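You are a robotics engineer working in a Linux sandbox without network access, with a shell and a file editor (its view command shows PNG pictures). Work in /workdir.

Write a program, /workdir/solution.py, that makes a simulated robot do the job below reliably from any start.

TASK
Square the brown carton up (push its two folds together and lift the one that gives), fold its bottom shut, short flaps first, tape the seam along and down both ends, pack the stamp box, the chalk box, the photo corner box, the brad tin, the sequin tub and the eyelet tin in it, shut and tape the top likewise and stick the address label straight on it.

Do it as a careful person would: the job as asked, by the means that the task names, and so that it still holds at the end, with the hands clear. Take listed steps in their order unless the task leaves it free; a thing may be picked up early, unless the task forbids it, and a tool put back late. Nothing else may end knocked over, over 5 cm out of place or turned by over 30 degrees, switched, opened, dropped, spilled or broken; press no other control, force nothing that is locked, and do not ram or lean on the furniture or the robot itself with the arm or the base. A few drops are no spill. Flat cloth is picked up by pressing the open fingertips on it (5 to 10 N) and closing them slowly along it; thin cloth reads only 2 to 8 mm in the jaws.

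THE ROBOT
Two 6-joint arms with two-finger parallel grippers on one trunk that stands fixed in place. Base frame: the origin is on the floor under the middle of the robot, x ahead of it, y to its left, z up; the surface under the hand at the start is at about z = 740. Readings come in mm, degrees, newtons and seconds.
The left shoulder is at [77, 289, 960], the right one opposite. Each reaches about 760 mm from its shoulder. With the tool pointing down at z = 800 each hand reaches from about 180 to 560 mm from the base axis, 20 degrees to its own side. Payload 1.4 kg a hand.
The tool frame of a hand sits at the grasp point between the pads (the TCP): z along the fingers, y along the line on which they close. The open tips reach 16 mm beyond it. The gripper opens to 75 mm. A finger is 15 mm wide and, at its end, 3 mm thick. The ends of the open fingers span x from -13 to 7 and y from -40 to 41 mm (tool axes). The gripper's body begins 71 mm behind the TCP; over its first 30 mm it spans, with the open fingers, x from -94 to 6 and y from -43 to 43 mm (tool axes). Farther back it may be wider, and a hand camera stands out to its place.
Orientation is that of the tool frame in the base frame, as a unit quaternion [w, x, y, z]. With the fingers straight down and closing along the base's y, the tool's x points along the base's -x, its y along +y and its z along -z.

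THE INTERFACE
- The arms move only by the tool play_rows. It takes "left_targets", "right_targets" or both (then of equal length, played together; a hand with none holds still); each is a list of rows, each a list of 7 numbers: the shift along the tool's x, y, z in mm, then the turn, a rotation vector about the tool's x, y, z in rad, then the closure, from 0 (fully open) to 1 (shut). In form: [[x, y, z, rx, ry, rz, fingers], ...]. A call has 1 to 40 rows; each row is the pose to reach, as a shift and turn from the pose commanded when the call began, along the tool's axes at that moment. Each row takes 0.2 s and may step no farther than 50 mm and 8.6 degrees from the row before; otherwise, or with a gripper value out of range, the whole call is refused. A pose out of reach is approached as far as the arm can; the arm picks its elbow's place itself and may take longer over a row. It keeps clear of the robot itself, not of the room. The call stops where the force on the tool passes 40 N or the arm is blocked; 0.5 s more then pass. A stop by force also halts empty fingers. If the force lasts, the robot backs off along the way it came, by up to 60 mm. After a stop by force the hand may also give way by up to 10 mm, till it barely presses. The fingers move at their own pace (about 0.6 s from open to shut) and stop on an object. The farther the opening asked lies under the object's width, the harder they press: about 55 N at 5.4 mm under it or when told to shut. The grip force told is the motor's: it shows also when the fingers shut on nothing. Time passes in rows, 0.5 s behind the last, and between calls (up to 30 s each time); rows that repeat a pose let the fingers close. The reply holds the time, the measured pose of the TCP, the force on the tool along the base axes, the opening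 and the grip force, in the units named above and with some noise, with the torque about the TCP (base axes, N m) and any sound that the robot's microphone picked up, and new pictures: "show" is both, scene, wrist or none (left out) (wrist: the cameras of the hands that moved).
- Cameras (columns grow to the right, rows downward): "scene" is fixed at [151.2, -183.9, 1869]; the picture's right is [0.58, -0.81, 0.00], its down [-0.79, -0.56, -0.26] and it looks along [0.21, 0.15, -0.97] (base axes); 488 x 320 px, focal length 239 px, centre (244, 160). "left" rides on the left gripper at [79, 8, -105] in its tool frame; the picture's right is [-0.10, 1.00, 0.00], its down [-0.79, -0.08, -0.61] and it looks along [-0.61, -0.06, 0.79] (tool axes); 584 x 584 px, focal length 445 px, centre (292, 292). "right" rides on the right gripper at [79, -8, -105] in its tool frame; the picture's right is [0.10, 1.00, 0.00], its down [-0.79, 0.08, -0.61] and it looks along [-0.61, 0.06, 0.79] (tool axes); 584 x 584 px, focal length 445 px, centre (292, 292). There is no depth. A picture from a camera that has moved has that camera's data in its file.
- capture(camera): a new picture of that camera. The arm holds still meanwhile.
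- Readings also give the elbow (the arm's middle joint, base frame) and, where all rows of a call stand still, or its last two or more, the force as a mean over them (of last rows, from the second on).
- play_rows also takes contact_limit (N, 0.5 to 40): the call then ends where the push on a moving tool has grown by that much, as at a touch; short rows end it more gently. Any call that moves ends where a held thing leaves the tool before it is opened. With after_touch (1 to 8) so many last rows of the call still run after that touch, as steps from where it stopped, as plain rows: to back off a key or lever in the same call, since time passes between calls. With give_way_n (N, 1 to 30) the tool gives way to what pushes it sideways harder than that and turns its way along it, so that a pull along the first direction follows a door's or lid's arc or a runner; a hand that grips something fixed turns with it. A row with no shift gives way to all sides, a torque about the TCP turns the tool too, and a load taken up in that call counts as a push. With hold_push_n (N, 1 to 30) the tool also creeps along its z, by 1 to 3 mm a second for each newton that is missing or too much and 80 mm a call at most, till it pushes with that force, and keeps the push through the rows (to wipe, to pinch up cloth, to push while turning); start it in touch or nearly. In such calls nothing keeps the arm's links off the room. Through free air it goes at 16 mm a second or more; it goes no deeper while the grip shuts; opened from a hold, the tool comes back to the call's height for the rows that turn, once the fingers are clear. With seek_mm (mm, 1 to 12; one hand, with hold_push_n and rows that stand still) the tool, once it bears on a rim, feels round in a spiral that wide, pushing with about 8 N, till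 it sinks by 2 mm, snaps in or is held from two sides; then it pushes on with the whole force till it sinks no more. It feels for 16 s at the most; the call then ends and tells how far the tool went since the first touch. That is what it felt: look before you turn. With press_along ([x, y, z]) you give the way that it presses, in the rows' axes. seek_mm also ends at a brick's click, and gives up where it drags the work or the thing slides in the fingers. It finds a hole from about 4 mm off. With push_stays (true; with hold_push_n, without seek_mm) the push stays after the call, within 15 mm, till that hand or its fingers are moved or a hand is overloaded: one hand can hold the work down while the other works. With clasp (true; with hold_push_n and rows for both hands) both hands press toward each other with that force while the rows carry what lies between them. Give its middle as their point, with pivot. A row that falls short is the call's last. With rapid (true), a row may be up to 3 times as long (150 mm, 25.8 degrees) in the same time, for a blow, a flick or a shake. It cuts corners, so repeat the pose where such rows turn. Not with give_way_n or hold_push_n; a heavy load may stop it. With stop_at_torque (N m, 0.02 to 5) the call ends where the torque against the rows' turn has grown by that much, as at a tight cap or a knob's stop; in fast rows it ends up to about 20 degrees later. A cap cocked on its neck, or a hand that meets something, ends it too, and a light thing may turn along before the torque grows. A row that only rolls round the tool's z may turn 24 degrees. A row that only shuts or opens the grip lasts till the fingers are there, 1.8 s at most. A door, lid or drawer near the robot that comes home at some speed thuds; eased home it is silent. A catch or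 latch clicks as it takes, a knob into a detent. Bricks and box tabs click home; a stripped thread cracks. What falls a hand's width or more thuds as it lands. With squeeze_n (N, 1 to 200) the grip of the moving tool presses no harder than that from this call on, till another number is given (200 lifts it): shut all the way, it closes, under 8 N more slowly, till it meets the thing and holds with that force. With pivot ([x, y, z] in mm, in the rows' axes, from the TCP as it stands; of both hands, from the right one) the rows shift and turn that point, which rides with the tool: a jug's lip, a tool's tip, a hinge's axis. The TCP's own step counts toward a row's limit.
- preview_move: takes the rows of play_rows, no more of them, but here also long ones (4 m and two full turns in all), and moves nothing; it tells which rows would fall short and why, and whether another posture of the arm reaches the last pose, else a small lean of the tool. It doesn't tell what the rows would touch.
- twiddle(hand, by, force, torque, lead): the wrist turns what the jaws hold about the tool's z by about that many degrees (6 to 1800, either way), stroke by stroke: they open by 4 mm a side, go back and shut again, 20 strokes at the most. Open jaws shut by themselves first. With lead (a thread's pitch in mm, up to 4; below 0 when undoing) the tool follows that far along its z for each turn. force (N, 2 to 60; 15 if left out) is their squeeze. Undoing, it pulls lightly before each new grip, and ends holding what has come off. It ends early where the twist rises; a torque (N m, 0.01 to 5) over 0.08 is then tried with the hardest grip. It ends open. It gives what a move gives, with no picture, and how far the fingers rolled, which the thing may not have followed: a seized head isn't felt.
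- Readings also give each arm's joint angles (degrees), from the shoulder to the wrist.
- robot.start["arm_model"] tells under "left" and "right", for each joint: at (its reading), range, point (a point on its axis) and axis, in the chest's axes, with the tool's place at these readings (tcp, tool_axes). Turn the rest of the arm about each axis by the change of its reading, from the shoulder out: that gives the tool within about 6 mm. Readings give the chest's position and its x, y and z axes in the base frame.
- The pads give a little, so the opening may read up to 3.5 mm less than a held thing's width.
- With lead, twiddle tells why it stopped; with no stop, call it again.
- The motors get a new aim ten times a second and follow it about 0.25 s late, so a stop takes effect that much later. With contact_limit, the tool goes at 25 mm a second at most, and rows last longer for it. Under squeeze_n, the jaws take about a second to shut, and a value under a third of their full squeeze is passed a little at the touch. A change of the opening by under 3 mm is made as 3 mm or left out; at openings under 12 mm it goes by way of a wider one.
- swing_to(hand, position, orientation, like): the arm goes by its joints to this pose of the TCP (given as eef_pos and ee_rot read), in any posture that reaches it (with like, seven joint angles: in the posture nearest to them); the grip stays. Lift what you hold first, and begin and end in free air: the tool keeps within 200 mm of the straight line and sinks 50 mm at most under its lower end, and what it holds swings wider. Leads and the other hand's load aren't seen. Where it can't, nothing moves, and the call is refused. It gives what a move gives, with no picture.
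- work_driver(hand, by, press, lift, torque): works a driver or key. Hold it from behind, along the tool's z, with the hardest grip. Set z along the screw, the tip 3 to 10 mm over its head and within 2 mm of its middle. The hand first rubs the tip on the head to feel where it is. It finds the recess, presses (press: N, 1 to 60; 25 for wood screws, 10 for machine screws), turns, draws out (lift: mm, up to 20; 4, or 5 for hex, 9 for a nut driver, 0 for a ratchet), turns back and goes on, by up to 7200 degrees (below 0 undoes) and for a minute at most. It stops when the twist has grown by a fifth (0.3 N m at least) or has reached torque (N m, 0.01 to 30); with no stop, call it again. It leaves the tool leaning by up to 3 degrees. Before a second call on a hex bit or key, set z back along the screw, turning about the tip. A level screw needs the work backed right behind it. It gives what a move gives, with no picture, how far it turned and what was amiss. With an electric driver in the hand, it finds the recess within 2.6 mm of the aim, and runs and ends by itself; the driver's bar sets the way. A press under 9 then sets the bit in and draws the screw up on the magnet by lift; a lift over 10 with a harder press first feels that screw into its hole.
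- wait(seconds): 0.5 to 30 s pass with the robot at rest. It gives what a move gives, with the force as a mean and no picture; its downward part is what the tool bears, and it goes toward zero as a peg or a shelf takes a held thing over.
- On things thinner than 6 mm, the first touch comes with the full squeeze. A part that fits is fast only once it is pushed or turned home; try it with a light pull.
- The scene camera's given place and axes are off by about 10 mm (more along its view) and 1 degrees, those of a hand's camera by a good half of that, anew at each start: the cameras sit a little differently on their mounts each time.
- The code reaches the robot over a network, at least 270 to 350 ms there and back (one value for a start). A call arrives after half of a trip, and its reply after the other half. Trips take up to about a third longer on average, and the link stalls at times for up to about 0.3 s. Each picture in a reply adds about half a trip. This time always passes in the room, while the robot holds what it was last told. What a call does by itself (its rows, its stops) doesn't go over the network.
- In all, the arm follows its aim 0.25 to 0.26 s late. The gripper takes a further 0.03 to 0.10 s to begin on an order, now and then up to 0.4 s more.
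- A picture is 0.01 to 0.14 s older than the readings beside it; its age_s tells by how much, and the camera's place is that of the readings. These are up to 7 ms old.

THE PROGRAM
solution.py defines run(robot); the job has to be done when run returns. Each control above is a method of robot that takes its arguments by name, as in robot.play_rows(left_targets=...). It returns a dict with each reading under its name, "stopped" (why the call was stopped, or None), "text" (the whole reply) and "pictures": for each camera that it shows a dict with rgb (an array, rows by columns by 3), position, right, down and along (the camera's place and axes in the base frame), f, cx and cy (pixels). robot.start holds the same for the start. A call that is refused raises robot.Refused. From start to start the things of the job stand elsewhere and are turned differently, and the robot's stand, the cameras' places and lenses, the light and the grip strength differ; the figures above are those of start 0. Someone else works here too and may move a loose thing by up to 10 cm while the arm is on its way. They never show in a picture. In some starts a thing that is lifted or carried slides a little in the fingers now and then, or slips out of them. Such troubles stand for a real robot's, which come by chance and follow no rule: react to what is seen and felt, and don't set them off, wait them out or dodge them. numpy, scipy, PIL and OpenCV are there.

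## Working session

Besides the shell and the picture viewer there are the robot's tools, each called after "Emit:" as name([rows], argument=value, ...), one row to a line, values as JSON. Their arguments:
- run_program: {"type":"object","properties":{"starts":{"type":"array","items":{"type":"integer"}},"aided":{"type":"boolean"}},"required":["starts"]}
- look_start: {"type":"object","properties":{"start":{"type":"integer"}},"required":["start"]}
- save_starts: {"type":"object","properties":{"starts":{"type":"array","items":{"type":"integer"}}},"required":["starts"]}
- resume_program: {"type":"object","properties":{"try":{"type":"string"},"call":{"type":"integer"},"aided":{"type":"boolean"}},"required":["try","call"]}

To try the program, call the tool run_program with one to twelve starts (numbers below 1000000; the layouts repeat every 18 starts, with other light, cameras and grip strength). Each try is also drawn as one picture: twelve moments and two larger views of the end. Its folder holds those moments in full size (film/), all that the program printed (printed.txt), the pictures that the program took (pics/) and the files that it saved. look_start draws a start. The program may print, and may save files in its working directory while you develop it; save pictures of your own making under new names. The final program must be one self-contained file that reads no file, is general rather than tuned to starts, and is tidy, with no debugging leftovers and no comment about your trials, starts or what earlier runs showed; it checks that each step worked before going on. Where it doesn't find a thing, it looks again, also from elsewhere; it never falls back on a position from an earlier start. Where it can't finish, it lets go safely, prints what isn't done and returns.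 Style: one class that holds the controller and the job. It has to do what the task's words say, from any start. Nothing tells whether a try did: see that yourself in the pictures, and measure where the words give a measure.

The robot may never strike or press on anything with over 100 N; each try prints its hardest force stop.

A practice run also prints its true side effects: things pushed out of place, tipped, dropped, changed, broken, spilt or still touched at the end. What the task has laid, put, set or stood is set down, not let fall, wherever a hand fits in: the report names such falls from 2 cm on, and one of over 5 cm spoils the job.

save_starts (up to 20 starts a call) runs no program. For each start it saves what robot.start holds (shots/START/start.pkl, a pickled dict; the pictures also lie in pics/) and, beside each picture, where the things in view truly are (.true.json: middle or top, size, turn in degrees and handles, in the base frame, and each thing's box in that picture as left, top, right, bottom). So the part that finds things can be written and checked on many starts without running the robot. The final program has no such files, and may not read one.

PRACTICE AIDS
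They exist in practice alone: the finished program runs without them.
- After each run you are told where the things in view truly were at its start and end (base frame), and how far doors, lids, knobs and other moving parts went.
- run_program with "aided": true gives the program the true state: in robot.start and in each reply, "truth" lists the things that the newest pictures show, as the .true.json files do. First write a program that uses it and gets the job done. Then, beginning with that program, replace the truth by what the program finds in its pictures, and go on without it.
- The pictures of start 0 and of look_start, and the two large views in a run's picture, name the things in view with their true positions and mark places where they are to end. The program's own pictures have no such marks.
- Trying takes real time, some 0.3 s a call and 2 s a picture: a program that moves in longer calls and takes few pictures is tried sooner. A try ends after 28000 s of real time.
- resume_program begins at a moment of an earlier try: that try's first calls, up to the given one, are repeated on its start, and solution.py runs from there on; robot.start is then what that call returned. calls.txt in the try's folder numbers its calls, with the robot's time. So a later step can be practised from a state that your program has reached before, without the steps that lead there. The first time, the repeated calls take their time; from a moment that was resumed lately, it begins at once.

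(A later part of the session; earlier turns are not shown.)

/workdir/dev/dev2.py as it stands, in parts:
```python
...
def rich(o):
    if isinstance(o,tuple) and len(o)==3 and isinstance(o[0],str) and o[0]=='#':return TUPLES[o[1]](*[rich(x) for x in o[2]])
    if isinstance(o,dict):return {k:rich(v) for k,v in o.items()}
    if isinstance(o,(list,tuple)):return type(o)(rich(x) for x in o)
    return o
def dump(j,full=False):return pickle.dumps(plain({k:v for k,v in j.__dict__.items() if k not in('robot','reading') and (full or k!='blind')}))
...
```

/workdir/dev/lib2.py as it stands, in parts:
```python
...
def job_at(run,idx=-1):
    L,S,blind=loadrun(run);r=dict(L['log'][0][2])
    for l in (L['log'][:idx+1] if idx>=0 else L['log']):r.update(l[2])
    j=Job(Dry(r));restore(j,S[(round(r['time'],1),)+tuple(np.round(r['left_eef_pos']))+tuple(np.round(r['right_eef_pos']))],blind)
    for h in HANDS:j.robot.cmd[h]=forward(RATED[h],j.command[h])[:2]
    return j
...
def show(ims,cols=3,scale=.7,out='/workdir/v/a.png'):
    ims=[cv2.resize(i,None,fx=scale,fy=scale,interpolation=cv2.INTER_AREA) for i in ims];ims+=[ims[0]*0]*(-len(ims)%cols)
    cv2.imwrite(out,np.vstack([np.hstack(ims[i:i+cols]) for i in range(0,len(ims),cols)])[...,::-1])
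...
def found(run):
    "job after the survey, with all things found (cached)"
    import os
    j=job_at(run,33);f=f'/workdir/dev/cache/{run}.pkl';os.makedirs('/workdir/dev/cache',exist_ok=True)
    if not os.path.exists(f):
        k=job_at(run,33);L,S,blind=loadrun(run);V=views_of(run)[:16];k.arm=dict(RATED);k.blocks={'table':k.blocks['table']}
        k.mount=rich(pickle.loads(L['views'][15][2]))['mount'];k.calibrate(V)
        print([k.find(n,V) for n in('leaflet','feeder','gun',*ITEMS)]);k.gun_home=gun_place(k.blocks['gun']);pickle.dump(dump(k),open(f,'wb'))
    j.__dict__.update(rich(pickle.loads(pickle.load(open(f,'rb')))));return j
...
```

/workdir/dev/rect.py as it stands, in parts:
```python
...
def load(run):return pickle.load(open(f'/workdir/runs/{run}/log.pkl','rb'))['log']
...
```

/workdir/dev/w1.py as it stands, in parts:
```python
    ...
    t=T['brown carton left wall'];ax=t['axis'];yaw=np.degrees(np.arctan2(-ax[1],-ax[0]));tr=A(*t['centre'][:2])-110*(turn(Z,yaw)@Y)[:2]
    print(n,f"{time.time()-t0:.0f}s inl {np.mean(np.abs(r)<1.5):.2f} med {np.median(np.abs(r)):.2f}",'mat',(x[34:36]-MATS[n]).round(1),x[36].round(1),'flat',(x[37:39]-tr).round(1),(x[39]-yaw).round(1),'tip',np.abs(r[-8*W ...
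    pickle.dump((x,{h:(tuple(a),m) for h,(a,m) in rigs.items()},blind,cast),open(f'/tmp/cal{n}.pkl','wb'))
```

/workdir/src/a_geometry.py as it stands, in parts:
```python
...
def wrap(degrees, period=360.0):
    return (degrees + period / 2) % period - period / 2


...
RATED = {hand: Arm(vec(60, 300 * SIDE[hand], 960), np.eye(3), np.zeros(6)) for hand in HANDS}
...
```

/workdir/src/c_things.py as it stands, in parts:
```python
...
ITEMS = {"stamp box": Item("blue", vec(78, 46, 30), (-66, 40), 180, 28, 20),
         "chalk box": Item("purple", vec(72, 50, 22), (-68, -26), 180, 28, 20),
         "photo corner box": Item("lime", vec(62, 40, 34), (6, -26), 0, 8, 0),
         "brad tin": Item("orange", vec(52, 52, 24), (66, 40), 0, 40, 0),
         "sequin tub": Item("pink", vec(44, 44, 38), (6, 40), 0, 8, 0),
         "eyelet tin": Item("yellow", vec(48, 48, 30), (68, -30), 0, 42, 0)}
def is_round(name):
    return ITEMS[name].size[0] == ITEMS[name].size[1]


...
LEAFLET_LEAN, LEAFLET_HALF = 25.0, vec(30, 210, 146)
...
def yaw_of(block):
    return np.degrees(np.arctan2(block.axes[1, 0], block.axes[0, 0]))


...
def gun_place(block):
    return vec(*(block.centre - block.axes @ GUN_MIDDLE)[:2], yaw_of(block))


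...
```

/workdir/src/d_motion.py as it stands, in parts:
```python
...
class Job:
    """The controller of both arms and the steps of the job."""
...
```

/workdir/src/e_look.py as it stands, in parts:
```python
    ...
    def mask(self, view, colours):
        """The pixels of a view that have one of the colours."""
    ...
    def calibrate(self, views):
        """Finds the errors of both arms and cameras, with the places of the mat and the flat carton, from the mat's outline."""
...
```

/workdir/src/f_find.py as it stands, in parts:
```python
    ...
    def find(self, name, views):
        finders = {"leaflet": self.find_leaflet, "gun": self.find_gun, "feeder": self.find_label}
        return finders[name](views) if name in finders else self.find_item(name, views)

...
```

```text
truly, at the start (base frame, mm): brown carton middle [467.0, 139.0, 743.0], turned -74.0 degrees; stamp box middle [370.0, -193.0, 755.0], turned -103.0 degrees; brown carton inside top [424.0, 126.0, 825.0], turned -74.0 degrees; chalk box middle [536.0, -210.0, 751.0], turned 43.0 degrees; photo corner box middle [683.0, -207.0, 757.0], turned 166.0 degrees; brad tin middle [350.0, -332.0, 752.0], turned -103.0 degrees; sequin tub middle [492.0, -299.0, 759.0], turned -82.0 degrees; eyelet tin middle [712.0, 353.0, 755.0], turned 77.0 degrees; address label middle [647.0, -326.0, 815.0], turned -109.0 degrees; brown carton back bottom flap middle [424.0, -40.0, 753.0], turned to 0.0 degrees (shut 90.0, open 0.0); brown carton right bottom flap middle [436.0, -68.0, 746.0], turned to -0.0 degrees (shut 90.0, open 0.0); brown carton left bottom flap middle [374.0, 143.0, 750.0], turned to 0.0 degrees (shut 90.0, open 0.0); brown carton front bottom flap middle [379.0, 113.0, 743.0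], turned to 0.0 degrees (shut 90.0, open 0.0); brown carton left wall middle [458.0, 168.0, 750.0], turned to 2.0 degrees (shut 90.0, open 0.0); brown carton back wall middle [512.0, -15.0, 753.0], turned to 178.0 degrees (shut 90.0, open 0.0); brown carton left top flap middle [542.0, 192.0, 750.0], turned to 0.0 degrees (shut 90.0, open 0.0)
truly, at the end (base frame, mm): brown carton middle [467.0, 139.0, 743.0], turned -74.0 degrees; stamp box middle [370.0, -193.0, 755.0], turned -103.0 degrees; brown carton inside top [424.0, 126.0, 825.0], turned -74.0 degrees; chalk box middle [536.0, -210.0, 751.0], turned 43.0 degrees; photo corner box middle [683.0, -207.0, 757.0], turned 166.0 degrees; brad tin middle [350.0, -332.0, 752.0], turned -103.0 degrees; sequin tub middle [492.0, -299.0, 759.0], turned -82.0 degrees; eyelet tin middle [712.0, 353.0, 755.0], turned 77.0 degrees; address label middle [647.0, -326.0, 815.0], turned -109.0 degrees; brown carton left bottom flap middle [374.0, 143.0, 750.0], turned to 0.0 degrees (shut 90.0, open 0.0); red tape gun middle [486.0, 412.0, 769.0], turned 2.0 degrees; brown carton front bottom flap middle [379.0, 113.0, 743.0], turned to 0.0 degrees (shut 90.0, open 0.0); brown carton left wall middle [458.0, 168.0, 750.0], turned to 2.0 degrees (shut 90.0, open 0.0); brown carton left top flap middle [542.0, 192.0, 750.0], turned to 0.0 degrees (shut 90.0, open 0.0); brown carton right bottom flap middle [436.0, -68.0, 746.0], turned to -0.0 degrees (shut 90.0, open 0.0); brown carton back bottom flap middle [424.0, -40.0, 753.0], turned to 0.0 degrees (shut 90.0, open 0.0)
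truly, parts that move: brown carton back bottom flap turns from 90 (shut) to 0 (open) degrees: 0 at the start, 0 to 0 on the way, 0 at the end; brown carton right bottom flap turns from 90 (shut) to 0 (open) degrees: -0 at the start, -0 to -0 on the way, -0 at the end; brown carton left bottom flap turns from 90 (shut) to 0 (open) degrees: 0 at the start, 0 to 0 on the way, 0 at the end; brown carton front bottom flap turns from 90 (shut) to 0 (open) degrees: 0 at the start, 0 to 0 on the way, 0 at the end; brown carton left wall turns from 90 (shut) to 0 (open) degrees: 2 at the start, 2 to 2 on the way, 2 at the end; brown carton back wall turns from 90 (shut) to 0 (open) degrees: 178 at the start, 178 to 178 on the way, 178 at the end; brown carton left top flap turns from 90 (shut) to 0 (open) degrees: 0 at the start, 0 to 0 on the way, 0 at the end; brown carton right wall turns from 90 (shut) to 0 (open) degrees: 2 at the start, 2 to 2 on the way, 2 at the end

start 8: the program ran to its end; ended at 80 s after 33 calls; force stops 0; side effects: none; picture: runs/105_start8/film.png
truly, at the start (base frame, mm): brown carton middle [499.0, 87.0, 743.0], turned -106.0 degrees; stamp box middle [333.0, -220.0, 755.0], turned -19.0 degrees; brown carton inside top [457.0, 100.0, 825.0], turned -106.0 degrees; chalk box middle [406.0, -310.0, 751.0], turned 7.0 degrees; photo corner box middle [498.0, -488.0, 757.0], turned -173.0 degrees; brad tin middle [406.0, -416.0, 752.0], turned -1.0 degrees; sequin tub middle [533.0, -311.0, 759.0], turned 54.0 degrees; eyelet tin middle [691.0, 493.0, 755.0], turned 92.0 degrees; address label middle [709.0, -276.0, 815.0], turned -106.0 degrees; brown carton front bottom flap middle [412.0, 113.0, 743.0],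 turned to 0.0 degrees (shut 90.0, open 0.0); brown carton left bottom flap middle [424.0, 141.0, 750.0], turned to 0.0 degrees (shut 90.0, open 0.0); brown carton back bottom flap middle [367.0, -40.0, 753.0], turned to 0.0 degrees (shut 90.0, open 0.0); brown carton left wall middle [508.0, 116.0, 750.0], turned to 2.0 degrees (shut 90.0, open 0.0); brown carton right bottom flap middle [362.0, -70.0, 746.0], turned to -0.0 degrees (shut 90.0, open 0.0); brown carton back wall middle [454.0, -66.0, 753.0], turned to 178.0 degrees (shut 90.0, open 0.0); brown carton right wall middle [446.0, -95.0, 746.0], turned to 2.0 degrees (shut 90.0, open 0.0)
truly, at the end (base frame, mm): brown carton middle [499.0, 87.0, 743.0], turned -106.0 degrees; stamp box middle [333.0, -220.0, 755.0], turned -19.0 degrees; brown carton inside top [457.0, 100.0, 825.0], turned -106.0 degrees; chalk box middle [406.0, -310.0, 751.0], turned 7.0 degrees; photo corner box middle [498.0, -488.0, 757.0], turned -173.0 degrees; brad tin middle [406.0, -416.0, 752.0], turned -1.0 degrees; sequin tub middle [533.0, -311.0, 759.0], turned 54.0 degrees; eyelet tin middle [691.0, 493.0, 755.0], turned 92.0 degrees; brown carton left bottom flap middle [424.0, 141.0, 750.0], turned to 0.0 degrees (shut 90.0, open 0.0); red tape gun middle [515.0, 339.0, 769.0], turned -10.0 degrees; brown carton front bottom flap middle [412.0, 113.0, 743.0], turned to 0.0 degrees (shut 90.0, open 0.0); brown carton right bottom flap middle [362.0, -70.0, 746.0], turned to -0.0 degrees (shut 90.0, open 0.0); brown carton back bottom flap middle [367.0, -40.0, 753.0], turned to 0.0 degrees (shut 90.0, open 0.0); brown carton left wall middle [508.0, 116.0, 750.0], turned to 2.0 degrees (shut 90.0, open 0.0); brown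 carton back wall middle [454.0, -66.0, 753.0], turned to 178.0 degrees (shut 90.0, open 0.0); brown carton right top flap middle [530.0, -120.0, 746.0], turned to -0.0 degrees (shut 90.0, open 0.0)
truly, parts that move: brown carton front bottom flap turns from 90 (shut) to 0 (open) degrees: 0 at the start, 0 to 0 on the way, 0 at the end; brown carton left bottom flap turns from 90 (shut) to 0 (open) degrees: 0 at the start, 0 to 0 on the way, 0 at the end; brown carton back bottom flap turns from 90 (shut) to 0 (open) degrees: 0 at the start, 0 to 0 on the way, 0 at the end; brown carton left wall turns from 90 (shut) to 0 (open) degrees: 2 at the start, 2 to 2 on the way, 2 at the end; brown carton right bottom flap turns from 90 (shut) to 0 (open) degrees: -0 at the start, -0 to -0 on the way, -0 at the end; brown carton back wall turns from 90 (shut) to 0 (open) degrees: 178 at the start, 178 to 178 on the way, 178 at the end; brown carton right wall turns from 90 (shut) to 0 (open) degrees: 2 at the start, 2 to 2 on the way, 2 at the end; brown carton left top flap turns from 90 (shut) to 0 (open) degrees: 0 at the start, 0 to 0 on the way, 0 at the end

start 9: the program ran to its end; ended at 82 s after 33 calls; force stops 0; side effects: none; picture: runs/105_start9/film.png
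truly, at the start (base frame, mm): brown carton middle [346.0, 58.0, 743.0], turned -52.0 degrees; stamp box middle [277.0, -289.0, 755.0], turned -93.0 degrees; brown carton inside top [310.0, 31.0, 825.0], turned -52.0 degrees; chalk box middle [353.0, -326.0, 751.0], turned -87.0 degrees; photo corner box middle [440.0, -252.0, 758.0], turned 46.0 degrees; brad tin middle [441.0, -333.0, 752.0], turned 94.0 degrees; sequin tub middle [425.0, -429.0, 759.0], turned 6.0 degrees; eyelet tin middle [541.0, 438.0, 755.0], turned 102.0 degrees; address label middle [553.0, -318.0, 815.0], turned -107.0 degrees; brown carton left bottom flap middle [258.0, 28.0, 750.0], turned to 0.0 degrees (shut 90.0, open 0.0); brown carton front bottom flap middle [274.0, 2.0, 743.0], turned to 0.0 degrees (shut 90.0, open 0.0); brown carton left wall middle [327.0, 82.0, 750.0], turned to 2.0 degrees (shut 90.0, open 0.0); brown carton left top flap middle [396.0, 136.0, 750.0], turned to 0.0 degrees (shut 90.0, open 0.0); brown carton back bottom flap middle [373.0, -124.0, 753.0], turned to 0.0 degrees (shut 90.0, open 0.0); brown carton front top flap middle [417.0, 115.0, 743.0], turned to 0.0 degrees (shut 90.0, open 0.0); brown carton back wall middle [444.0, -67.0, 753.0], turned to 178.0 degrees (shut 90.0, open 0.0)
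truly, at the end (base frame, mm): brown carton middle [346.0, 58.0, 743.0], turned -52.0 degrees; stamp box middle [277.0, -289.0, 755.0], turned -93.0 degrees; brown carton inside top [310.0, 31.0, 825.0], turned -52.0 degrees; chalk box middle [353.0, -326.0, 751.0], turned -87.0 degrees; photo corner box middle [440.0, -252.0, 758.0], turned 46.0 degrees; brad tin middle [441.0, -333.0, 752.0], turned 94.0 degrees; sequin tub middle [425.0, -429.0, 759.0], turned 6.0 degrees; eyelet tin middle [541.0, 438.0, 755.0], turned 102.0 degrees; address label middle [553.0, -318.0, 815.0], turned -107.0 degrees; red tape gun middle [403.0, 293.0, 769.0], turned -6.0 degrees; brown carton right bottom flap middle [394.0, -145.0, 746.0], turned to -0.0 degrees (shut 90.0, open 0.0); brown carton back bottom flap middle [373.0, -124.0, 753.0], turned to 0.0 degrees (shut 90.0, open 0.0); brown carton left top flap middle [396.0, 136.0, 750.0], turned to 0.0 degrees (shut 90.0, open 0.0); brown carton left wall middle [327.0, 82.0, 750.0], turned to 2.0 degrees (shut 90.0, open 0.0); brown carton front top flap middle [417.0, 115.0, 743.0], turned to 0.0 degrees (shut 90.0, open 0.0); label feeder middle [577.0, -326.0, 777.0], turned -107.0 degrees
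truly, parts that move: brown carton left bottom flap turns from 90 (shut) to 0 (open) degrees: 0 at the start, 0 to 0 on the way, 0 at the end; brown carton front bottom flap turns from 90 (shut) to 0 (open) degrees: 0 at the start, 0 to 0 on the way, 0 at the end; brown carton left wall turns from 90 (shut) to 0 (open) degrees: 2 at the start, 2 to 2 on the way, 2 at the end; brown carton left top flap turns from 90 (shut) to 0 (open) degrees: 0 at the start, 0 to 0 on the way, 0 at the end; brown carton back bottom flap turns from 90 (shut) to 0 (open) degrees: 0 at the start, 0 to 0 on the way, 0 at the end; brown carton front top flap turns from 90 (shut) to 0 (open) degrees: 0 at the start, 0 to 0 on the way, 0 at the end; brown carton back wall turns from 90 (shut) to 0 (open) degrees: 178 at the start, 178 to 178 on the way, 178 at the end; brown carton back top flap turns from 90 (shut) to 0 (open) degrees: 0 at the start, 0 to 0 on the way, 0 at the end

start 11: the program ran to its end; ended at 81 s after 33 calls; force stops 0; side effects: none; picture: runs/105_start11/film.png
truly, at the start (base frame, mm): brown carton middle [446.0, 47.0, 743.0], turned -90.0 degrees; stamp box middle [255.0, -267.0, 756.0], turned -34.0 degrees; brown carton inside top [401.0, 47.0, 825.0], turned -90.0 degrees; chalk box middle [400.0, -475.0, 751.0], turned -94.0 degrees; photo corner box middle [284.0, -368.0, 757.0], turned -89.0 degrees; brad tin middle [267.0, -501.0, 752.0], turned 26.0 degrees; sequin tub middle [385.0, -295.0, 759.0], turned -32.0 degrees; eyelet tin middle [542.0, 408.0, 755.0], turned 28.0 degrees; address label middle [486.0, -343.0, 815.0], turned -85.0 degrees; brown carton front bottom flap middle [354.0, 47.0, 743.0], turned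 to 0.0 degrees (shut 90.0, open 0.0); brown carton left bottom flap middle [358.0, 77.0, 750.0], turned to 0.0 degrees (shut 90.0, open 0.0); brown carton back bottom flap middle [355.0, -113.0, 753.0], turned to 0.0 degrees (shut 90.0, open 0.0); brown carton left wall middle [445.0, 77.0, 750.0], turned to 2.0 degrees (shut 90.0, open 0.0); brown carton right bottom flap middle [359.0, -143.0, 746.0], turned to -0.0 degrees (shut 90.0, open 0.0); brown carton back wall middle [446.0, -113.0, 753.0], turned to 178.0 degrees (shut 90.0, open 0.0); brown carton right wall middle [446.0, -143.0, 746.0], turned to 2.0 degrees (shut 90.0, open 0.0)
truly, at the end (base frame, mm): brown carton middle [446.0, 47.0, 743.0], turned -90.0 degrees; stamp box middle [255.0, -267.0, 756.0], turned -34.0 degrees; brown carton inside top [401.0, 47.0, 825.0], turned -90.0 degrees; chalk box middle [400.0, -475.0, 751.0], turned -94.0 degrees; photo corner box middle [284.0, -368.0, 757.0], turned -89.0 degrees; brad tin middle [267.0, -501.0, 752.0], turned 26.0 degrees; sequin tub middle [385.0, -295.0, 759.0], turned -32.0 degrees; eyelet tin middle [542.0, 408.0, 755.0], turned 28.0 degrees; address label middle [486.0, -343.0, 815.0], turned -85.0 degrees; red tape gun middle [399.0, 272.0, 769.0], turned 0.0 degrees; label feeder middle [512.0, -341.0, 777.0], turned -85.0 degrees; brown carton back bottom flap middle [355.0, -113.0, 753.0], turned to 0.0 degrees (shut 90.0, open 0.0); brown carton right wall middle [446.0, -143.0, 746.0], turned to 2.0 degrees (shut 90.0, open 0.0); brown carton left bottom flap middle [358.0, 77.0, 750.0], turned to 0.0 degrees (shut 90.0, open 0.0); brown carton back wall middle [446.0, -113.0, 753.0], turned to 178.0 degrees (shut 90.0,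 open 0.0); brown carton front bottom flap middle [354.0, 47.0, 743.0], turned to 0.0 degrees (shut 90.0, open 0.0)
truly, parts that move: brown carton front bottom flap turns from 90 (shut) to 0 (open) degrees: 0 at the start, 0 to 0 on the way, 0 at the end; brown carton left bottom flap turns from 90 (shut) to 0 (open) degrees: 0 at the start, 0 to 0 on the way, 0 at the end; brown carton back bottom flap turns from 90 (shut) to 0 (open) degrees: 0 at the start, 0 to 0 on the way, 0 at the end; brown carton left wall turns from 90 (shut) to 0 (open) degrees: 2 at the start, 2 to 2 on the way, 2 at the end; brown carton right bottom flap turns from 90 (shut) to 0 (open) degrees: -0 at the start, -0 to -0 on the way, -0 at the end; brown carton back wall turns from 90 (shut) to 0 (open) degrees: 178 at the start, 178 to 178 on the way, 178 at the end; brown carton right wall turns from 90 (shut) to 0 (open) degrees: 2 at the start, 2 to 2 on the way, 2 at the end; brown carton left top flap turns from 90 (shut) to 0 (open) degrees: 0 at the start, 0 to 0 on the way, 0 at the end

start 12: the program ran to its end; ended at 81 s after 33 calls; force stops 0; side effects: none; picture: runs/105_start12/film.png
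truly, at the start (base frame, mm): brown carton middle [531.0, 85.0, 743.0], turned -117.0 degrees; stamp box middle [353.0, -275.0, 755.0], turned 127.0 degrees; brown carton inside top [491.0, 105.0, 825.0], turned -117.0 degrees; chalk box middle [351.0, -366.0, 751.0], turned -7.0 degrees; photo corner box middle [447.0, -244.0, 757.0], turned -142.0 degrees; brad tin middle [480.0, -356.0, 752.0], turned -13.0 degrees; sequin tub middle [553.0, -240.0, 759.0], turned 161.0 degrees; eyelet tin middle [670.0, 567.0, 755.0], turned 40.0 degrees; address label middle [653.0, -304.0, 815.0], turned -78.0 degrees; brown carton back bottom flap middle [378.0, -17.0, 753.0], turned to 0.0 degrees (shut 90.0, open 0.0); brown carton right bottom flap middle [368.0, -46.0, 746.0], turned to -0.0 degrees (shut 90.0, open 0.0); brown carton front bottom flap middle [450.0, 126.0, 743.0], turned to 0.0 degrees (shut 90.0, open 0.0); brown carton left bottom flap middle [467.0, 151.0, 750.0], turned to 0.0 degrees (shut 90.0, open 0.0); brown carton right wall middle [446.0, -85.0, 746.0], turned to 2.0 degrees (shut 90.0, open 0.0); brown carton back wall middle [460.0, -58.0, 753.0], turned to 178.0 degrees (shut 90.0, open 0.0); brown carton left wall middle [545.0, 112.0, 750.0], turned to 2.0 degrees (shut 90.0, open 0.0)
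truly, at the end (base frame, mm): brown carton middle [531.0, 85.0, 743.0], turned -117.0 degrees; stamp box middle [353.0, -275.0, 755.0], turned 127.0 degrees; brown carton inside top [491.0, 105.0, 825.0], turned -117.0 degrees; chalk box middle [351.0, -366.0, 751.0], turned -7.0 degrees; photo corner box middle [447.0, -244.0, 757.0], turned -142.0 degrees; brad tin middle [480.0, -356.0, 752.0], turned -13.0 degrees; sequin tub middle [553.0, -240.0, 759.0], turned 161.0 degrees; eyelet tin middle [670.0, 567.0, 755.0], turned 40.0 degrees; address label middle [653.0, -304.0, 815.0], turned -78.0 degrees; red tape gun middle [513.0, 397.0, 769.0], turned -7.0 degrees; brown carton left bottom flap middle [467.0, 151.0, 750.0], turned to 0.0 degrees (shut 90.0, open 0.0); brown carton front bottom flap middle [450.0, 126.0, 743.0], turned to 0.0 degrees (shut 90.0, open 0.0); brown carton right bottom flap middle [368.0, -46.0, 746.0], turned to -0.0 degrees (shut 90.0, open 0.0); brown carton back bottom flap middle [378.0, -17.0, 753.0], turned to 0.0 degrees (shut 90.0, open 0.0); brown carton back wall middle [460.0, -58.0, 753.0], turned to 178.0 degrees (shut 90.0, open 0.0); brown carton right top flap middle [525.0, -124.0, 746.0], turned to -0.0 degrees (shut 90.0, open 0.0)
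truly, parts that move: brown carton back bottom flap turns from 90 (shut) to 0 (open) degrees: 0 at the start, 0 to 0 on the way, 0 at the end; brown carton right bottom flap turns from 90 (shut) to 0 (open) degrees: -0 at the start, -0 to -0 on the way, -0 at the end; brown carton front bottom flap turns from 90 (shut) to 0 (open) degrees: 0 at the start, 0 to 0 on the way, 0 at the end; brown carton left bottom flap turns from 90 (shut) to 0 (open) degrees: 0 at the start, 0 to 0 on the way, 0 at the end; brown carton right wall turns from 90 (shut) to 0 (open) degrees: 2 at the start, 2 to 2 on the way, 2 at the end; brown carton back wall turns from 90 (shut) to 0 (open) degrees: 178 at the start, 178 to 178 on the way, 178 at the end; brown carton left wall turns from 90 (shut) to 0 (open) degrees: 2 at the start, 2 to 2 on the way, 2 at the end; brown carton left top flap turns from 90 (shut) to 0 (open) degrees: 0 at the start, 0 to 0 on the way, 0 at the end

start 13: the program ran to its end; ended at 81 s after 33 calls; force stops 0; side effects: none; picture: runs/105_start13/film.png
truly, at the start (base frame, mm): brown carton middle [425.0, 170.0, 743.0], turned -90.0 degrees; stamp box middle [331.0, -165.0, 756.0], turned -69.0 degrees; brown carton inside top [380.0, 170.0, 825.0], turned -90.0 degrees; chalk box middle [490.0, -179.0, 751.0], turned -44.0 degrees; photo corner box middle [358.0, -383.0, 757.0], turned -137.0 degrees; brad tin middle [370.0, -288.0, 752.0], turned 91.0 degrees; sequin tub middle [595.0, -206.0, 759.0], turned 71.0 degrees; eyelet tin middle [623.0, 488.0, 755.0], turned -158.0 degrees; address label middle [545.0, -308.0, 815.0], turned -90.0 degrees; brown carton left bottom flap middle [337.0, 200.0, 750.0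], turned to 0.0 degrees (shut 90.0, open 0.0); brown carton front bottom flap middle [334.0, 170.0, 743.0], turned to 0.0 degrees (shut 90.0, open 0.0); brown carton left wall middle [425.0, 200.0, 750.0], turned to 2.0 degrees (shut 90.0, open 0.0); brown carton left top flap middle [512.0, 200.0, 750.0], turned to 0.0 degrees (shut 90.0, open 0.0); brown carton back bottom flap middle [334.0, 10.0, 753.0], turned to 0.0 degrees (shut 90.0, open 0.0); brown carton front top flap middle [516.0, 170.0, 743.0], turned to 0.0 degrees (shut 90.0, open 0.0); brown carton back wall middle [425.0, 10.0, 753.0], turned to 178.0 degrees (shut 90.0, open 0.0)
truly, at the end (base frame, mm): brown carton middle [425.0, 170.0, 743.0], turned -90.0 degrees; stamp box middle [331.0, -165.0, 756.0], turned -69.0 degrees; brown carton inside top [380.0, 170.0, 825.0], turned -90.0 degrees; chalk box middle [490.0, -179.0, 751.0], turned -44.0 degrees; photo corner box middle [358.0, -383.0, 757.0], turned -137.0 degrees; brad tin middle [370.0, -288.0, 752.0], turned 91.0 degrees; sequin tub middle [595.0, -206.0, 759.0], turned 71.0 degrees; eyelet tin middle [623.0, 488.0, 755.0], turned -158.0 degrees; address label middle [545.0, -308.0, 815.0], turned -90.0 degrees; brown carton left bottom flap middle [337.0, 200.0, 750.0], turned to 0.0 degrees (shut 90.0, open 0.0); brown carton front bottom flap middle [334.0, 170.0, 743.0], turned to 0.0 degrees (shut 90.0, open 0.0); red tape gun middle [448.0, 373.0, 769.0], turned 0.0 degrees; brown carton left wall middle [425.0, 200.0, 750.0], turned to 2.0 degrees (shut 90.0, open 0.0); brown carton left top flap middle [512.0, 200.0, 750.0], turned to 0.0 degrees (shut 90.0, open 0.0); label feeder middle [571.0, -308.0, 777.0], turned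 -90.0 degrees; brown carton front top flap middle [516.0, 170.0, 743.0], turned to 0.0 degrees (shut 90.0, open 0.0)
truly, parts that move: brown carton left bottom flap turns from 90 (shut) to 0 (open) degrees: 0 at the start, 0 to 0 on the way, 0 at the end; brown carton front bottom flap turns from 90 (shut) to 0 (open) degrees: 0 at the start, 0 to 0 on the way, 0 at the end; brown carton left wall turns from 90 (shut) to 0 (open) degrees: 2 at the start, 2 to 2 on the way, 2 at the end; brown carton left top flap turns from 90 (shut) to 0 (open) degrees: 0 at the start, 0 to 0 on the way, 0 at the end; brown carton back bottom flap turns from 90 (shut) to 0 (open) degrees: 0 at the start, 0 to 0 on the way, 0 at the end; brown carton front top flap turns from 90 (shut) to 0 (open) degrees: 0 at the start, 0 to 0 on the way, 0 at the end; brown carton back wall turns from 90 (shut) to 0 (open) degrees: 178 at the start, 178 to 178 on the way, 178 at the end; brown carton right bottom flap turns from 90 (shut) to 0 (open) degrees: -0 at the start, -0 to -0 on the way, -0 at the end

start 14: the program ran to its end; ended at 78 s after 33 calls; force stops 0; side effects: none; picture: runs/105_start14/film.png
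truly, at the start (base frame, mm): brown carton middle [490.0, 121.0, 743.0], turned -101.0 degrees; stamp box middle [444.0, -289.0, 755.0], turned -103.0 degrees; brown carton inside top [446.0, 130.0, 825.0], turned -101.0 degrees; chalk box middle [474.0, -189.0, 752.0], turned -35.0 degrees; photo corner box middle [580.0, -195.0, 758.0], turned -158.0 degrees; sequin tub middle [525.0, -338.0, 759.0], turned 179.0 degrees; eyelet tin middle [693.0, 461.0, 755.0], turned 10.0 degrees; address label middle [610.0, -375.0, 815.0], turned -91.0 degrees; brown carton left bottom flap middle [410.0, 167.0, 750.0], turned to 0.0 degrees (shut 90.0, open 0.0); brown carton front bottom flap middle [400.0, 139.0, 743.0], turned to 0.0 degrees (shut 90.0, open 0.0); brown carton back bottom flap middle [370.0, -18.0, 753.0], turned to 0.0 degrees (shut 90.0, open 0.0); brown carton left wall middle [496.0, 151.0, 750.0], turned to 2.0 degrees (shut 90.0, open 0.0); brown carton right bottom flap middle [368.0, -49.0, 746.0], turned to -0.0 degrees (shut 90.0, open 0.0); brown carton back wall middle [460.0, -36.0, 753.0], turned to 178.0 degrees (shut 90.0, open 0.0); brown carton right wall middle [454.0, -65.0, 746.0], turned to 2.0 degrees (shut 90.0, open 0.0); brown carton left top flap middle [582.0, 134.0, 750.0], turned to 0.0 degrees (shut 90.0, open 0.0)
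truly, at the end (base frame, mm): brown carton middle [490.0, 121.0, 743.0], turned -101.0 degrees; stamp box middle [444.0, -289.0, 755.0], turned -103.0 degrees; brown carton inside top [446.0, 130.0, 825.0], turned -101.0 degrees; chalk box middle [474.0, -189.0, 752.0], turned -35.0 degrees; photo corner box middle [580.0, -195.0, 758.0], turned -158.0 degrees; brad tin middle [372.0, -446.0, 752.0], turned -86.0 degrees; sequin tub middle [525.0, -338.0, 759.0], turned 179.0 degrees; eyelet tin middle [693.0, 461.0, 755.0], turned 10.0 degrees; address label middle [610.0, -375.0, 815.0], turned -91.0 degrees; brown carton left bottom flap middle [410.0, 167.0, 750.0], turned to 0.0 degrees (shut 90.0, open 0.0); brown carton front bottom flap middle [400.0, 139.0, 743.0], turned to 0.0 degrees (shut 90.0, open 0.0); red tape gun middle [533.0, 331.0, 769.0], turned -2.0 degrees; brown carton left wall middle [496.0, 151.0, 750.0], turned to 2.0 degrees (shut 90.0, open 0.0); brown carton right bottom flap middle [368.0, -49.0, 746.0], turned to -0.0 degrees (shut 90.0, open 0.0); brown carton back bottom flap middle [370.0, -18.0, 753.0], turned to 0.0 degrees (shut 90.0, open 0.0); label feeder middle [636.0, -376.0, 777.0], turned -91.0 degrees
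truly, parts that move: brown carton left bottom flap turns from 90 (shut) to 0 (open) degrees: 0 at the start, 0 to 0 on the way, 0 at the end; brown carton front bottom flap turns from 90 (shut) to 0 (open) degrees: 0 at the start, 0 to 0 on the way, 0 at the end; brown carton back bottom flap turns from 90 (shut) to 0 (open) degrees: 0 at the start, 0 to 0 on the way, 0 at the end; brown carton left wall turns from 90 (shut) to 0 (open) degrees: 2 at the start, 2 to 2 on the way, 2 at the end; brown carton right bottom flap turns from 90 (shut) to 0 (open) degrees: -0 at the start, -0 to -0 on the way, -0 at the end; brown carton back wall turns from 90 (shut) to 0 (open) degrees: 178 at the start, 178 to 178 on the way, 178 at the end; brown carton right wall turns from 90 (shut) to 0 (open) degrees: 2 at the start, 2 to 2 on the way, 2 at the end; brown carton left top flap turns from 90 (shut) to 0 (open) degrees: 0 at the start, 0 to 0 on the way, 0 at the end

start 15: the program ran to its end; ended at 80 s after 33 calls; force stops 0; side effects: none; picture: runs/105_start15/film.png
truly, at the start (base frame, mm): brown carton middle [472.0, 37.0, 743.0], turned -79.0 degrees; stamp box middle [415.0, -396.0, 755.0], turned -94.0 degrees; brown carton inside top [429.0, 29.0, 825.0], turned -79.0 degrees; chalk box middle [637.0, -282.0, 751.0], turned 91.0 degrees; photo corner box middle [495.0, -282.0, 757.0], turned -118.0 degrees; brad tin middle [481.0, -530.0, 752.0], turned -146.0 degrees; sequin tub middle [560.0, -465.0, 759.0], turned -102.0 degrees; eyelet tin middle [629.0, 436.0, 755.0], turned -117.0 degrees; address label middle [685.0, -430.0, 815.0], turned -74.0 degrees; brown carton left bottom flap middle [381.0, 51.0, 750.0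], turned to 0.0 degrees (shut 90.0, open 0.0); brown carton front bottom flap middle [383.0, 20.0, 743.0], turned to 0.0 degrees (shut 90.0, open 0.0); brown carton right bottom flap middle [422.0, -166.0, 746.0], turned to -0.0 degrees (shut 90.0, open 0.0); brown carton back bottom flap middle [412.0, -137.0, 753.0], turned to 0.0 degrees (shut 90.0, open 0.0); brown carton left wall middle [467.0, 67.0, 750.0], turned to 2.0 degrees (shut 90.0, open 0.0); brown carton back wall middle [502.0, -120.0, 753.0], turned to 178.0 degrees (shut 90.0, open 0.0); brown carton left top flap middle [553.0, 83.0, 750.0], turned to 0.0 degrees (shut 90.0, open 0.0)
truly, at the end (base frame, mm): brown carton middle [472.0, 37.0, 743.0], turned -79.0 degrees; stamp box middle [415.0, -396.0, 755.0], turned -94.0 degrees; brown carton inside top [429.0, 29.0, 825.0], turned -79.0 degrees; chalk box middle [637.0, -282.0, 751.0], turned 91.0 degrees; photo corner box middle [495.0, -282.0, 757.0], turned -118.0 degrees; brad tin middle [481.0, -530.0, 752.0], turned -146.0 degrees; sequin tub middle [560.0, -465.0, 759.0], turned -102.0 degrees; eyelet tin middle [629.0, 436.0, 755.0], turned -117.0 degrees; address label middle [685.0, -430.0, 815.0], turned -74.0 degrees; brown carton right bottom flap middle [422.0, -166.0, 746.0], turned to -0.0 degrees (shut 90.0, open 0.0); brown carton back bottom flap middle [412.0, -137.0, 753.0], turned to 0.0 degrees (shut 90.0, open 0.0); brown carton left bottom flap middle [381.0, 51.0, 750.0], turned to 0.0 degrees (shut 90.0, open 0.0); brown carton right wall middle [508.0, -150.0, 746.0], turned to 2.0 degrees (shut 90.0, open 0.0); brown carton back wall middle [502.0, -120.0, 753.0], turned to 178.0 degrees (shut 90.0, open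 0.0); brown carton left wall middle [467.0, 67.0, 750.0], turned to 2.0 degrees (shut 90.0, open 0.0); brown carton front bottom flap middle [383.0, 20.0, 743.0], turned to 0.0 degrees (shut 90.0, open 0.0)
truly, parts that move: brown carton left bottom flap turns from 90 (shut) to 0 (open) degrees: 0 at the start, 0 to 0 on the way, 0 at the end; brown carton front bottom flap turns from 90 (shut) to 0 (open) degrees: 0 at the start, 0 to 0 on the way, 0 at the end; brown carton right bottom flap turns from 90 (shut) to 0 (open) degrees: -0 at the start, -0 to -0 on the way, -0 at the end; brown carton back bottom flap turns from 90 (shut) to 0 (open) degrees: 0 at the start, 0 to 0 on the way, 0 at the end; brown carton left wall turns from 90 (shut) to 0 (open) degrees: 2 at the start, 2 to 2 on the way, 2 at the end; brown carton back wall turns from 90 (shut) to 0 (open) degrees: 178 at the start, 178 to 178 on the way, 178 at the end; brown carton left top flap turns from 90 (shut) to 0 (open) degrees: 0 at the start, 0 to 0 on the way, 0 at the end; brown carton front top flap turns from 90 (shut) to 0 (open) degrees: 0 at the start, 0 to 0 on the way, 0 at the end

start 16: the program ran to its end; ended at 81 s after 33 calls; force stops 0; side effects: none; picture: runs/105_start16/film.png
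truly, at the start (base frame, mm): brown carton middle [442.0, 60.0, 743.0], turned -98.0 degrees; stamp box middle [303.0, -273.0, 755.0], turned -13.0 degrees; brown carton inside top [398.0, 67.0, 825.0], turned -98.0 degrees; chalk box middle [409.0, -263.0, 752.0], turned 91.0 degrees; photo corner box middle [631.0, -279.0, 757.0], turned -57.0 degrees; brad tin middle [383.0, -420.0, 752.0], turned -87.0 degrees; sequin tub middle [600.0, -182.0, 760.0], turned -162.0 degrees; eyelet tin middle [598.0, 393.0, 755.0], turned -142.0 degrees; address label middle [504.0, -451.0, 815.0], turned -124.0 degrees; brown carton front bottom flap middle [352.0, 74.0, 743.0], turned to 0.0 degrees (shut 90.0, open 0.0); brown carton left bottom flap middle [360.0, 103.0, 750.0], turned to 0.0 degrees (shut 90.0, open 0.0); brown carton back bottom flap middle [328.0, -85.0, 753.0], turned to 0.0 degrees (shut 90.0, open 0.0); brown carton left wall middle [447.0, 90.0, 750.0], turned to 2.0 degrees (shut 90.0, open 0.0); brown carton back wall middle [419.0, -98.0, 753.0], turned to 178.0 degrees (shut 90.0, open 0.0); brown carton right wall middle [414.0, -128.0, 746.0], turned to 2.0 degrees (shut 90.0, open 0.0); brown carton left top flap middle [533.0, 77.0, 750.0], turned to 0.0 degrees (shut 90.0, open 0.0)
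truly, at the end (base frame, mm): brown carton middle [442.0, 60.0, 743.0], turned -98.0 degrees; stamp box middle [303.0, -273.0, 755.0], turned -13.0 degrees; brown carton inside top [398.0, 67.0, 825.0], turned -98.0 degrees; chalk box middle [409.0, -263.0, 752.0], turned 91.0 degrees; photo corner box middle [631.0, -279.0, 757.0], turned -57.0 degrees; brad tin middle [383.0, -420.0, 752.0], turned -87.0 degrees; sequin tub middle [600.0, -182.0, 760.0], turned -162.0 degrees; eyelet tin middle [598.0, 393.0, 755.0], turned -142.0 degrees; address label middle [504.0, -451.0, 815.0], turned -124.0 degrees; red tape gun middle [458.0, 268.0, 769.0], turned 3.0 degrees; brown carton right bottom flap middle [328.0, -115.0, 746.0], turned to -0.0 degrees (shut 90.0, open 0.0); brown carton left bottom flap middle [360.0, 103.0, 750.0], turned to 0.0 degrees (shut 90.0, open 0.0); brown carton back bottom flap middle [328.0, -85.0, 753.0], turned to 0.0 degrees (shut 90.0, open 0.0); label feeder middle [526.0, -465.0, 777.0], turned -124.0 degrees; brown carton front bottom flap middle [352.0, 74.0, 743.0], turned to 0.0 degrees (shut 90.0, open 0.0); brown carton back wall middle [419.0, -98.0, 753.0], turned to 178.0 degrees (shut 90.0, open 0.0)
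truly, parts that move: brown carton front bottom flap turns from 90 (shut) to 0 (open) degrees: 0 at the start, 0 to 0 on the way, 0 at the end; brown carton left bottom flap turns from 90 (shut) to 0 (open) degrees: 0 at the start, 0 to 0 on the way, 0 at the end; brown carton back bottom flap turns from 90 (shut) to 0 (open) degrees: 0 at the start, 0 to 0 on the way, 0 at the end; brown carton left wall turns from 90 (shut) to 0 (open) degrees: 2 at the start, 2 to 2 on the way, 2 at the end; brown carton back wall turns from 90 (shut) to 0 (open) degrees: 178 at the start, 178 to 178 on the way, 178 at the end; brown carton right wall turns from 90 (shut) to 0 (open) degrees: 2 at the start, 2 to 2 on the way, 2 at the end; brown carton left top flap turns from 90 (shut) to 0 (open) degrees: 0 at the start, 0 to 0 on the way, 0 at the end; brown carton front top flap turns from 90 (shut) to 0 (open) degrees: 0 at the start, 0 to 0 on the way, 0 at the end
```

```bash
cd /workdir/dev; cat >> lib2.py <<'E'
RUNS={0:'104_start0',2:'104_start2',4:'104_start4',5:'104_start5',10:'099_start10',**{k:f'105_start{k}' for k in(1,3,6,7,8,9,11,12,13,14,15,16)}}
def loadrun(run):
    d=(glob.glob(f'/workdir/runs/{run}')+glob.glob(f'/workdir/runs/{run}_*'))[0];L=pickle.load(open(d+'/log.pkl','rb'));S,blind=pickle.load(open(d+'/states2.pkl','rb'));return L,S,blind
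def surveyed(run):
    k=job_at(run,33);L,S,blind=loadrun(run);V=[rich(v[1]) for v in L['views'][:16]];k.arm=dict(RATED);k.blocks={'table':k.blocks['table']}
    k.mount=rich(pickle.loads(L['views'][15][2]))['mount'];T={t['name']:t for l in L['log'][:34] for t in l[2].get('truth',[])};return k,V,T
def found(run):
    run=RUNS.get(run,run);j=job_at(run,33);j.__dict__.update(rich(pickle.loads(pickle.load(open(f'/workdir/dev/cache/{run}.pkl','rb')))));return j
E
cat > t5.py <<'E'
exec(open('lib2.py').read())
_settle=settle
def settle(m,s,l,sc):
    b=_settle(m,s,l,sc)
    if len(s)>20:AG[0]=np.mean(np.abs(m(b))<2)
    return b
AG=[0]
_fit=Job.fit
def fit(j,*a):
    r=_fit(j,*a);j.q=r[1];return r
Job.fit=fit
for a in sys.argv[1:]:
    run=RUNS.get(int(a) if a.isdigit() else a,a);j,V,T=surveyed(run);t0=time.time()
    try:j.calibrate(V)
    except Trouble as e:print(a,e,AG[0]);continue
    o=[]
    for n in('leaflet','feeder','gun',*ITEMS):
        ok=j.find(n,V);t=T.get({'gun':'red tape gun','feeder':'address label'}.get(n,n))
        if not ok:o.append(f'{n[:5]}:FAIL{j.q:.2f}');continue
        if n=='leaflet':b=j.blocks[n];o.append(f"leaf {(b.centre-b.axes@(LEAFLET_HALF*[1,0,1]))[:2].round()} {yaw_of(b):.0f} q{j.q:.2f}");continue
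        if t is None:o.append(f'{n[:5]}:?');continue
        p,y=(j.label[:2],j.label[2]-90) if n=='feeder' else (j.blocks[n].centre[:2],yaw_of(j.blocks[n]))
        e=np.linalg.norm(p-t['centre'][:2]);ey=0 if n in ITEMS and is_round(n) else wrap(y-t['yaw'],360 if n=='gun' else 180)
        if e>4 or abs(ey)>3 or j.q<.75:o.append(f'{n[:5]}:{e:.0f}/{ey:.0f} q{j.q:.2f}')
    if 'gun' in j.blocks:j.gun_home=gun_place(j.blocks['gun'])
    pickle.dump(dump(j),open(f'/workdir/dev/cache/{run}.pkl','wb'))
    print(a,f'ag{AG[0]:.2f} mat',j.mat.round(),*o,f'{time.time()-t0:.0f}s',flush=True)
E
export OMP_NUM_THREADS=1; (python3 t5.py 0 1 2 3 4 5 6 7 8 > /tmp/a.txt 2>&1 & python3 t5.py 9 10 11 12 13 14 15 16 > /tmp/b.txt 2>&1; wait); cat /tmp/a.txt /tmp/b.txt
```

```text
0 ag0.94 mat [373.  40.   0.] leaf [608.  34.] 8 q0.78 brad :2/0 q0.75 10s
1 ag0.96 mat [323. -11.  -0.] leaf [548. -11.] -0 q0.80 brad :3/0 q0.73 10s
2 ag0.91 mat [323. -10.   0.] leaf [592.   2.] 4 q0.80 photo:2/0 q0.72 brad :2/0 q0.72 10s
3 ag0.99 mat [371.  40.   0.] leaf [584.  95.] -4 q0.81 stamp:2/1 q0.69 chalk:6/-0 q0.69 photo:4/0 q0.68 brad :2/0 q0.66 sequi:4/0 q0.85 10s
4 the views of the mat do not agree 0.5433376455368694
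5 ag0.91 mat [424. -60.   0.] leaf [ 688. -109.] -9 q0.70 10s
6 ag0.93 mat [424.  39.   0.] leaf [688. -41.] 1 q0.76 photo:1/-0 q0.65 brad :2/0 q0.75 10s
7 ag0.99 mat [472.  90.  -0.] leaf [666. 123.] 16 q0.64 chalk:4/1 q0.88 photo:4/0 q0.85 brad :3/0 q0.72 eyele:3/0 q0.64 8s
8 ag0.94 mat [473.  40.   0.] leaf [690.  23.] 1 q0.79 photo:2/-0 q0.70 brad :2/0 q0.72 eyele:1/0 q0.75 10s
9 ag0.95 mat [373. -10.  -0.] leaf [627.  35.] 9 q0.76 brad :2/0 q0.71 10s
10 ag0.94 mat [423.  40.   0.] leaf [651.  40.] 0 q0.76 10s
11 ag0.97 mat [372. -10.  -0.] leaf [608.  55.] -5 q0.68 photo:4/-0 q0.73 brad :4/0 q0.70 10s
12 ag0.95 mat [473.  91.  -0.] leaf [711. 112.] 2 q0.75 feede:5/-0 q0.92 chalk:5/-0 q0.78 brad :5/0 q0.71 10s
13 ag0.82 mat [424.  88.   0.] leaf [651.  89.] 1 q0.76 stamp:7/2 q0.78 chalk:9/1 q0.68 photo:4/1 q0.69 eyele:1/0 q0.74 10s
14 ag0.93 mat [523.  41.  -0.] leaf [744. 102.] 7 q0.73 brad :2/0 q0.74 eyele:1/0 q0.71 9s
15 ag0.98 mat [523. -10.   0.] leaf [750. -51.] -10 q0.70 stamp:2/0 q0.73 eyele:1/0 q0.67 8s
16 ag0.95 mat [424. -10.  -0.] leaf [712. -72.] 3 q0.71 photo:3/-2 q0.65 brad :2/0 q0.70 10s
```

```bash
cd /workdir/dev; cat > t6.py <<'E'
exec(open('lib2.py').read())
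j,V,T=surveyed('104_start4')
_settle=settle
def settle(m,s,l,sc):
    print('start',s[:6]);b=s
    b=_settle(m,s,l,sc);print(b[:6],'\n',b[6:23],'\n',b[23:],np.mean(np.abs(m(b))<2));return b
try:j.calibrate(V)
except Trouble as e:print(e)
print(j.cast)
ims=[]
for v in V:
    im=v.rgb.copy();m=j.mask(v,['mat']);im[m&~ndimage.binary_erosion(m)]=(255,0,255);b=j.blind[v.hand];im[b&~ndimage.binary_erosion(b,iterations=2)]=(0,255,255);ims.append(im)
show(ims,6,.37)
E
python3 t6.py
```

```text
start [549.8 147.8  34.  435.3  69.9 -88. ]
[505.5  89.9  35.1 425.6  39.2 -91.5] 
 [-0.2 -0.1 -0.3  2.7 -0.3  3.9  0.2 -0.  -0.2 -0.   0.1 -0.   1.9 -7.6 -0.4  0.2  0.3] 
 [ 0.6 -0.  -0.   1.5 -1.9 -0.6 -0.2  0.  -0.2 -0.   0.1  4.1 -1.7 -0.2 -0.1  0.1 -0.1] 0.5433376455368694
the views of the mat do not agree
{'left': array([  9.3, -12.8]), 'right': array([ 3. , -8.7])}
```

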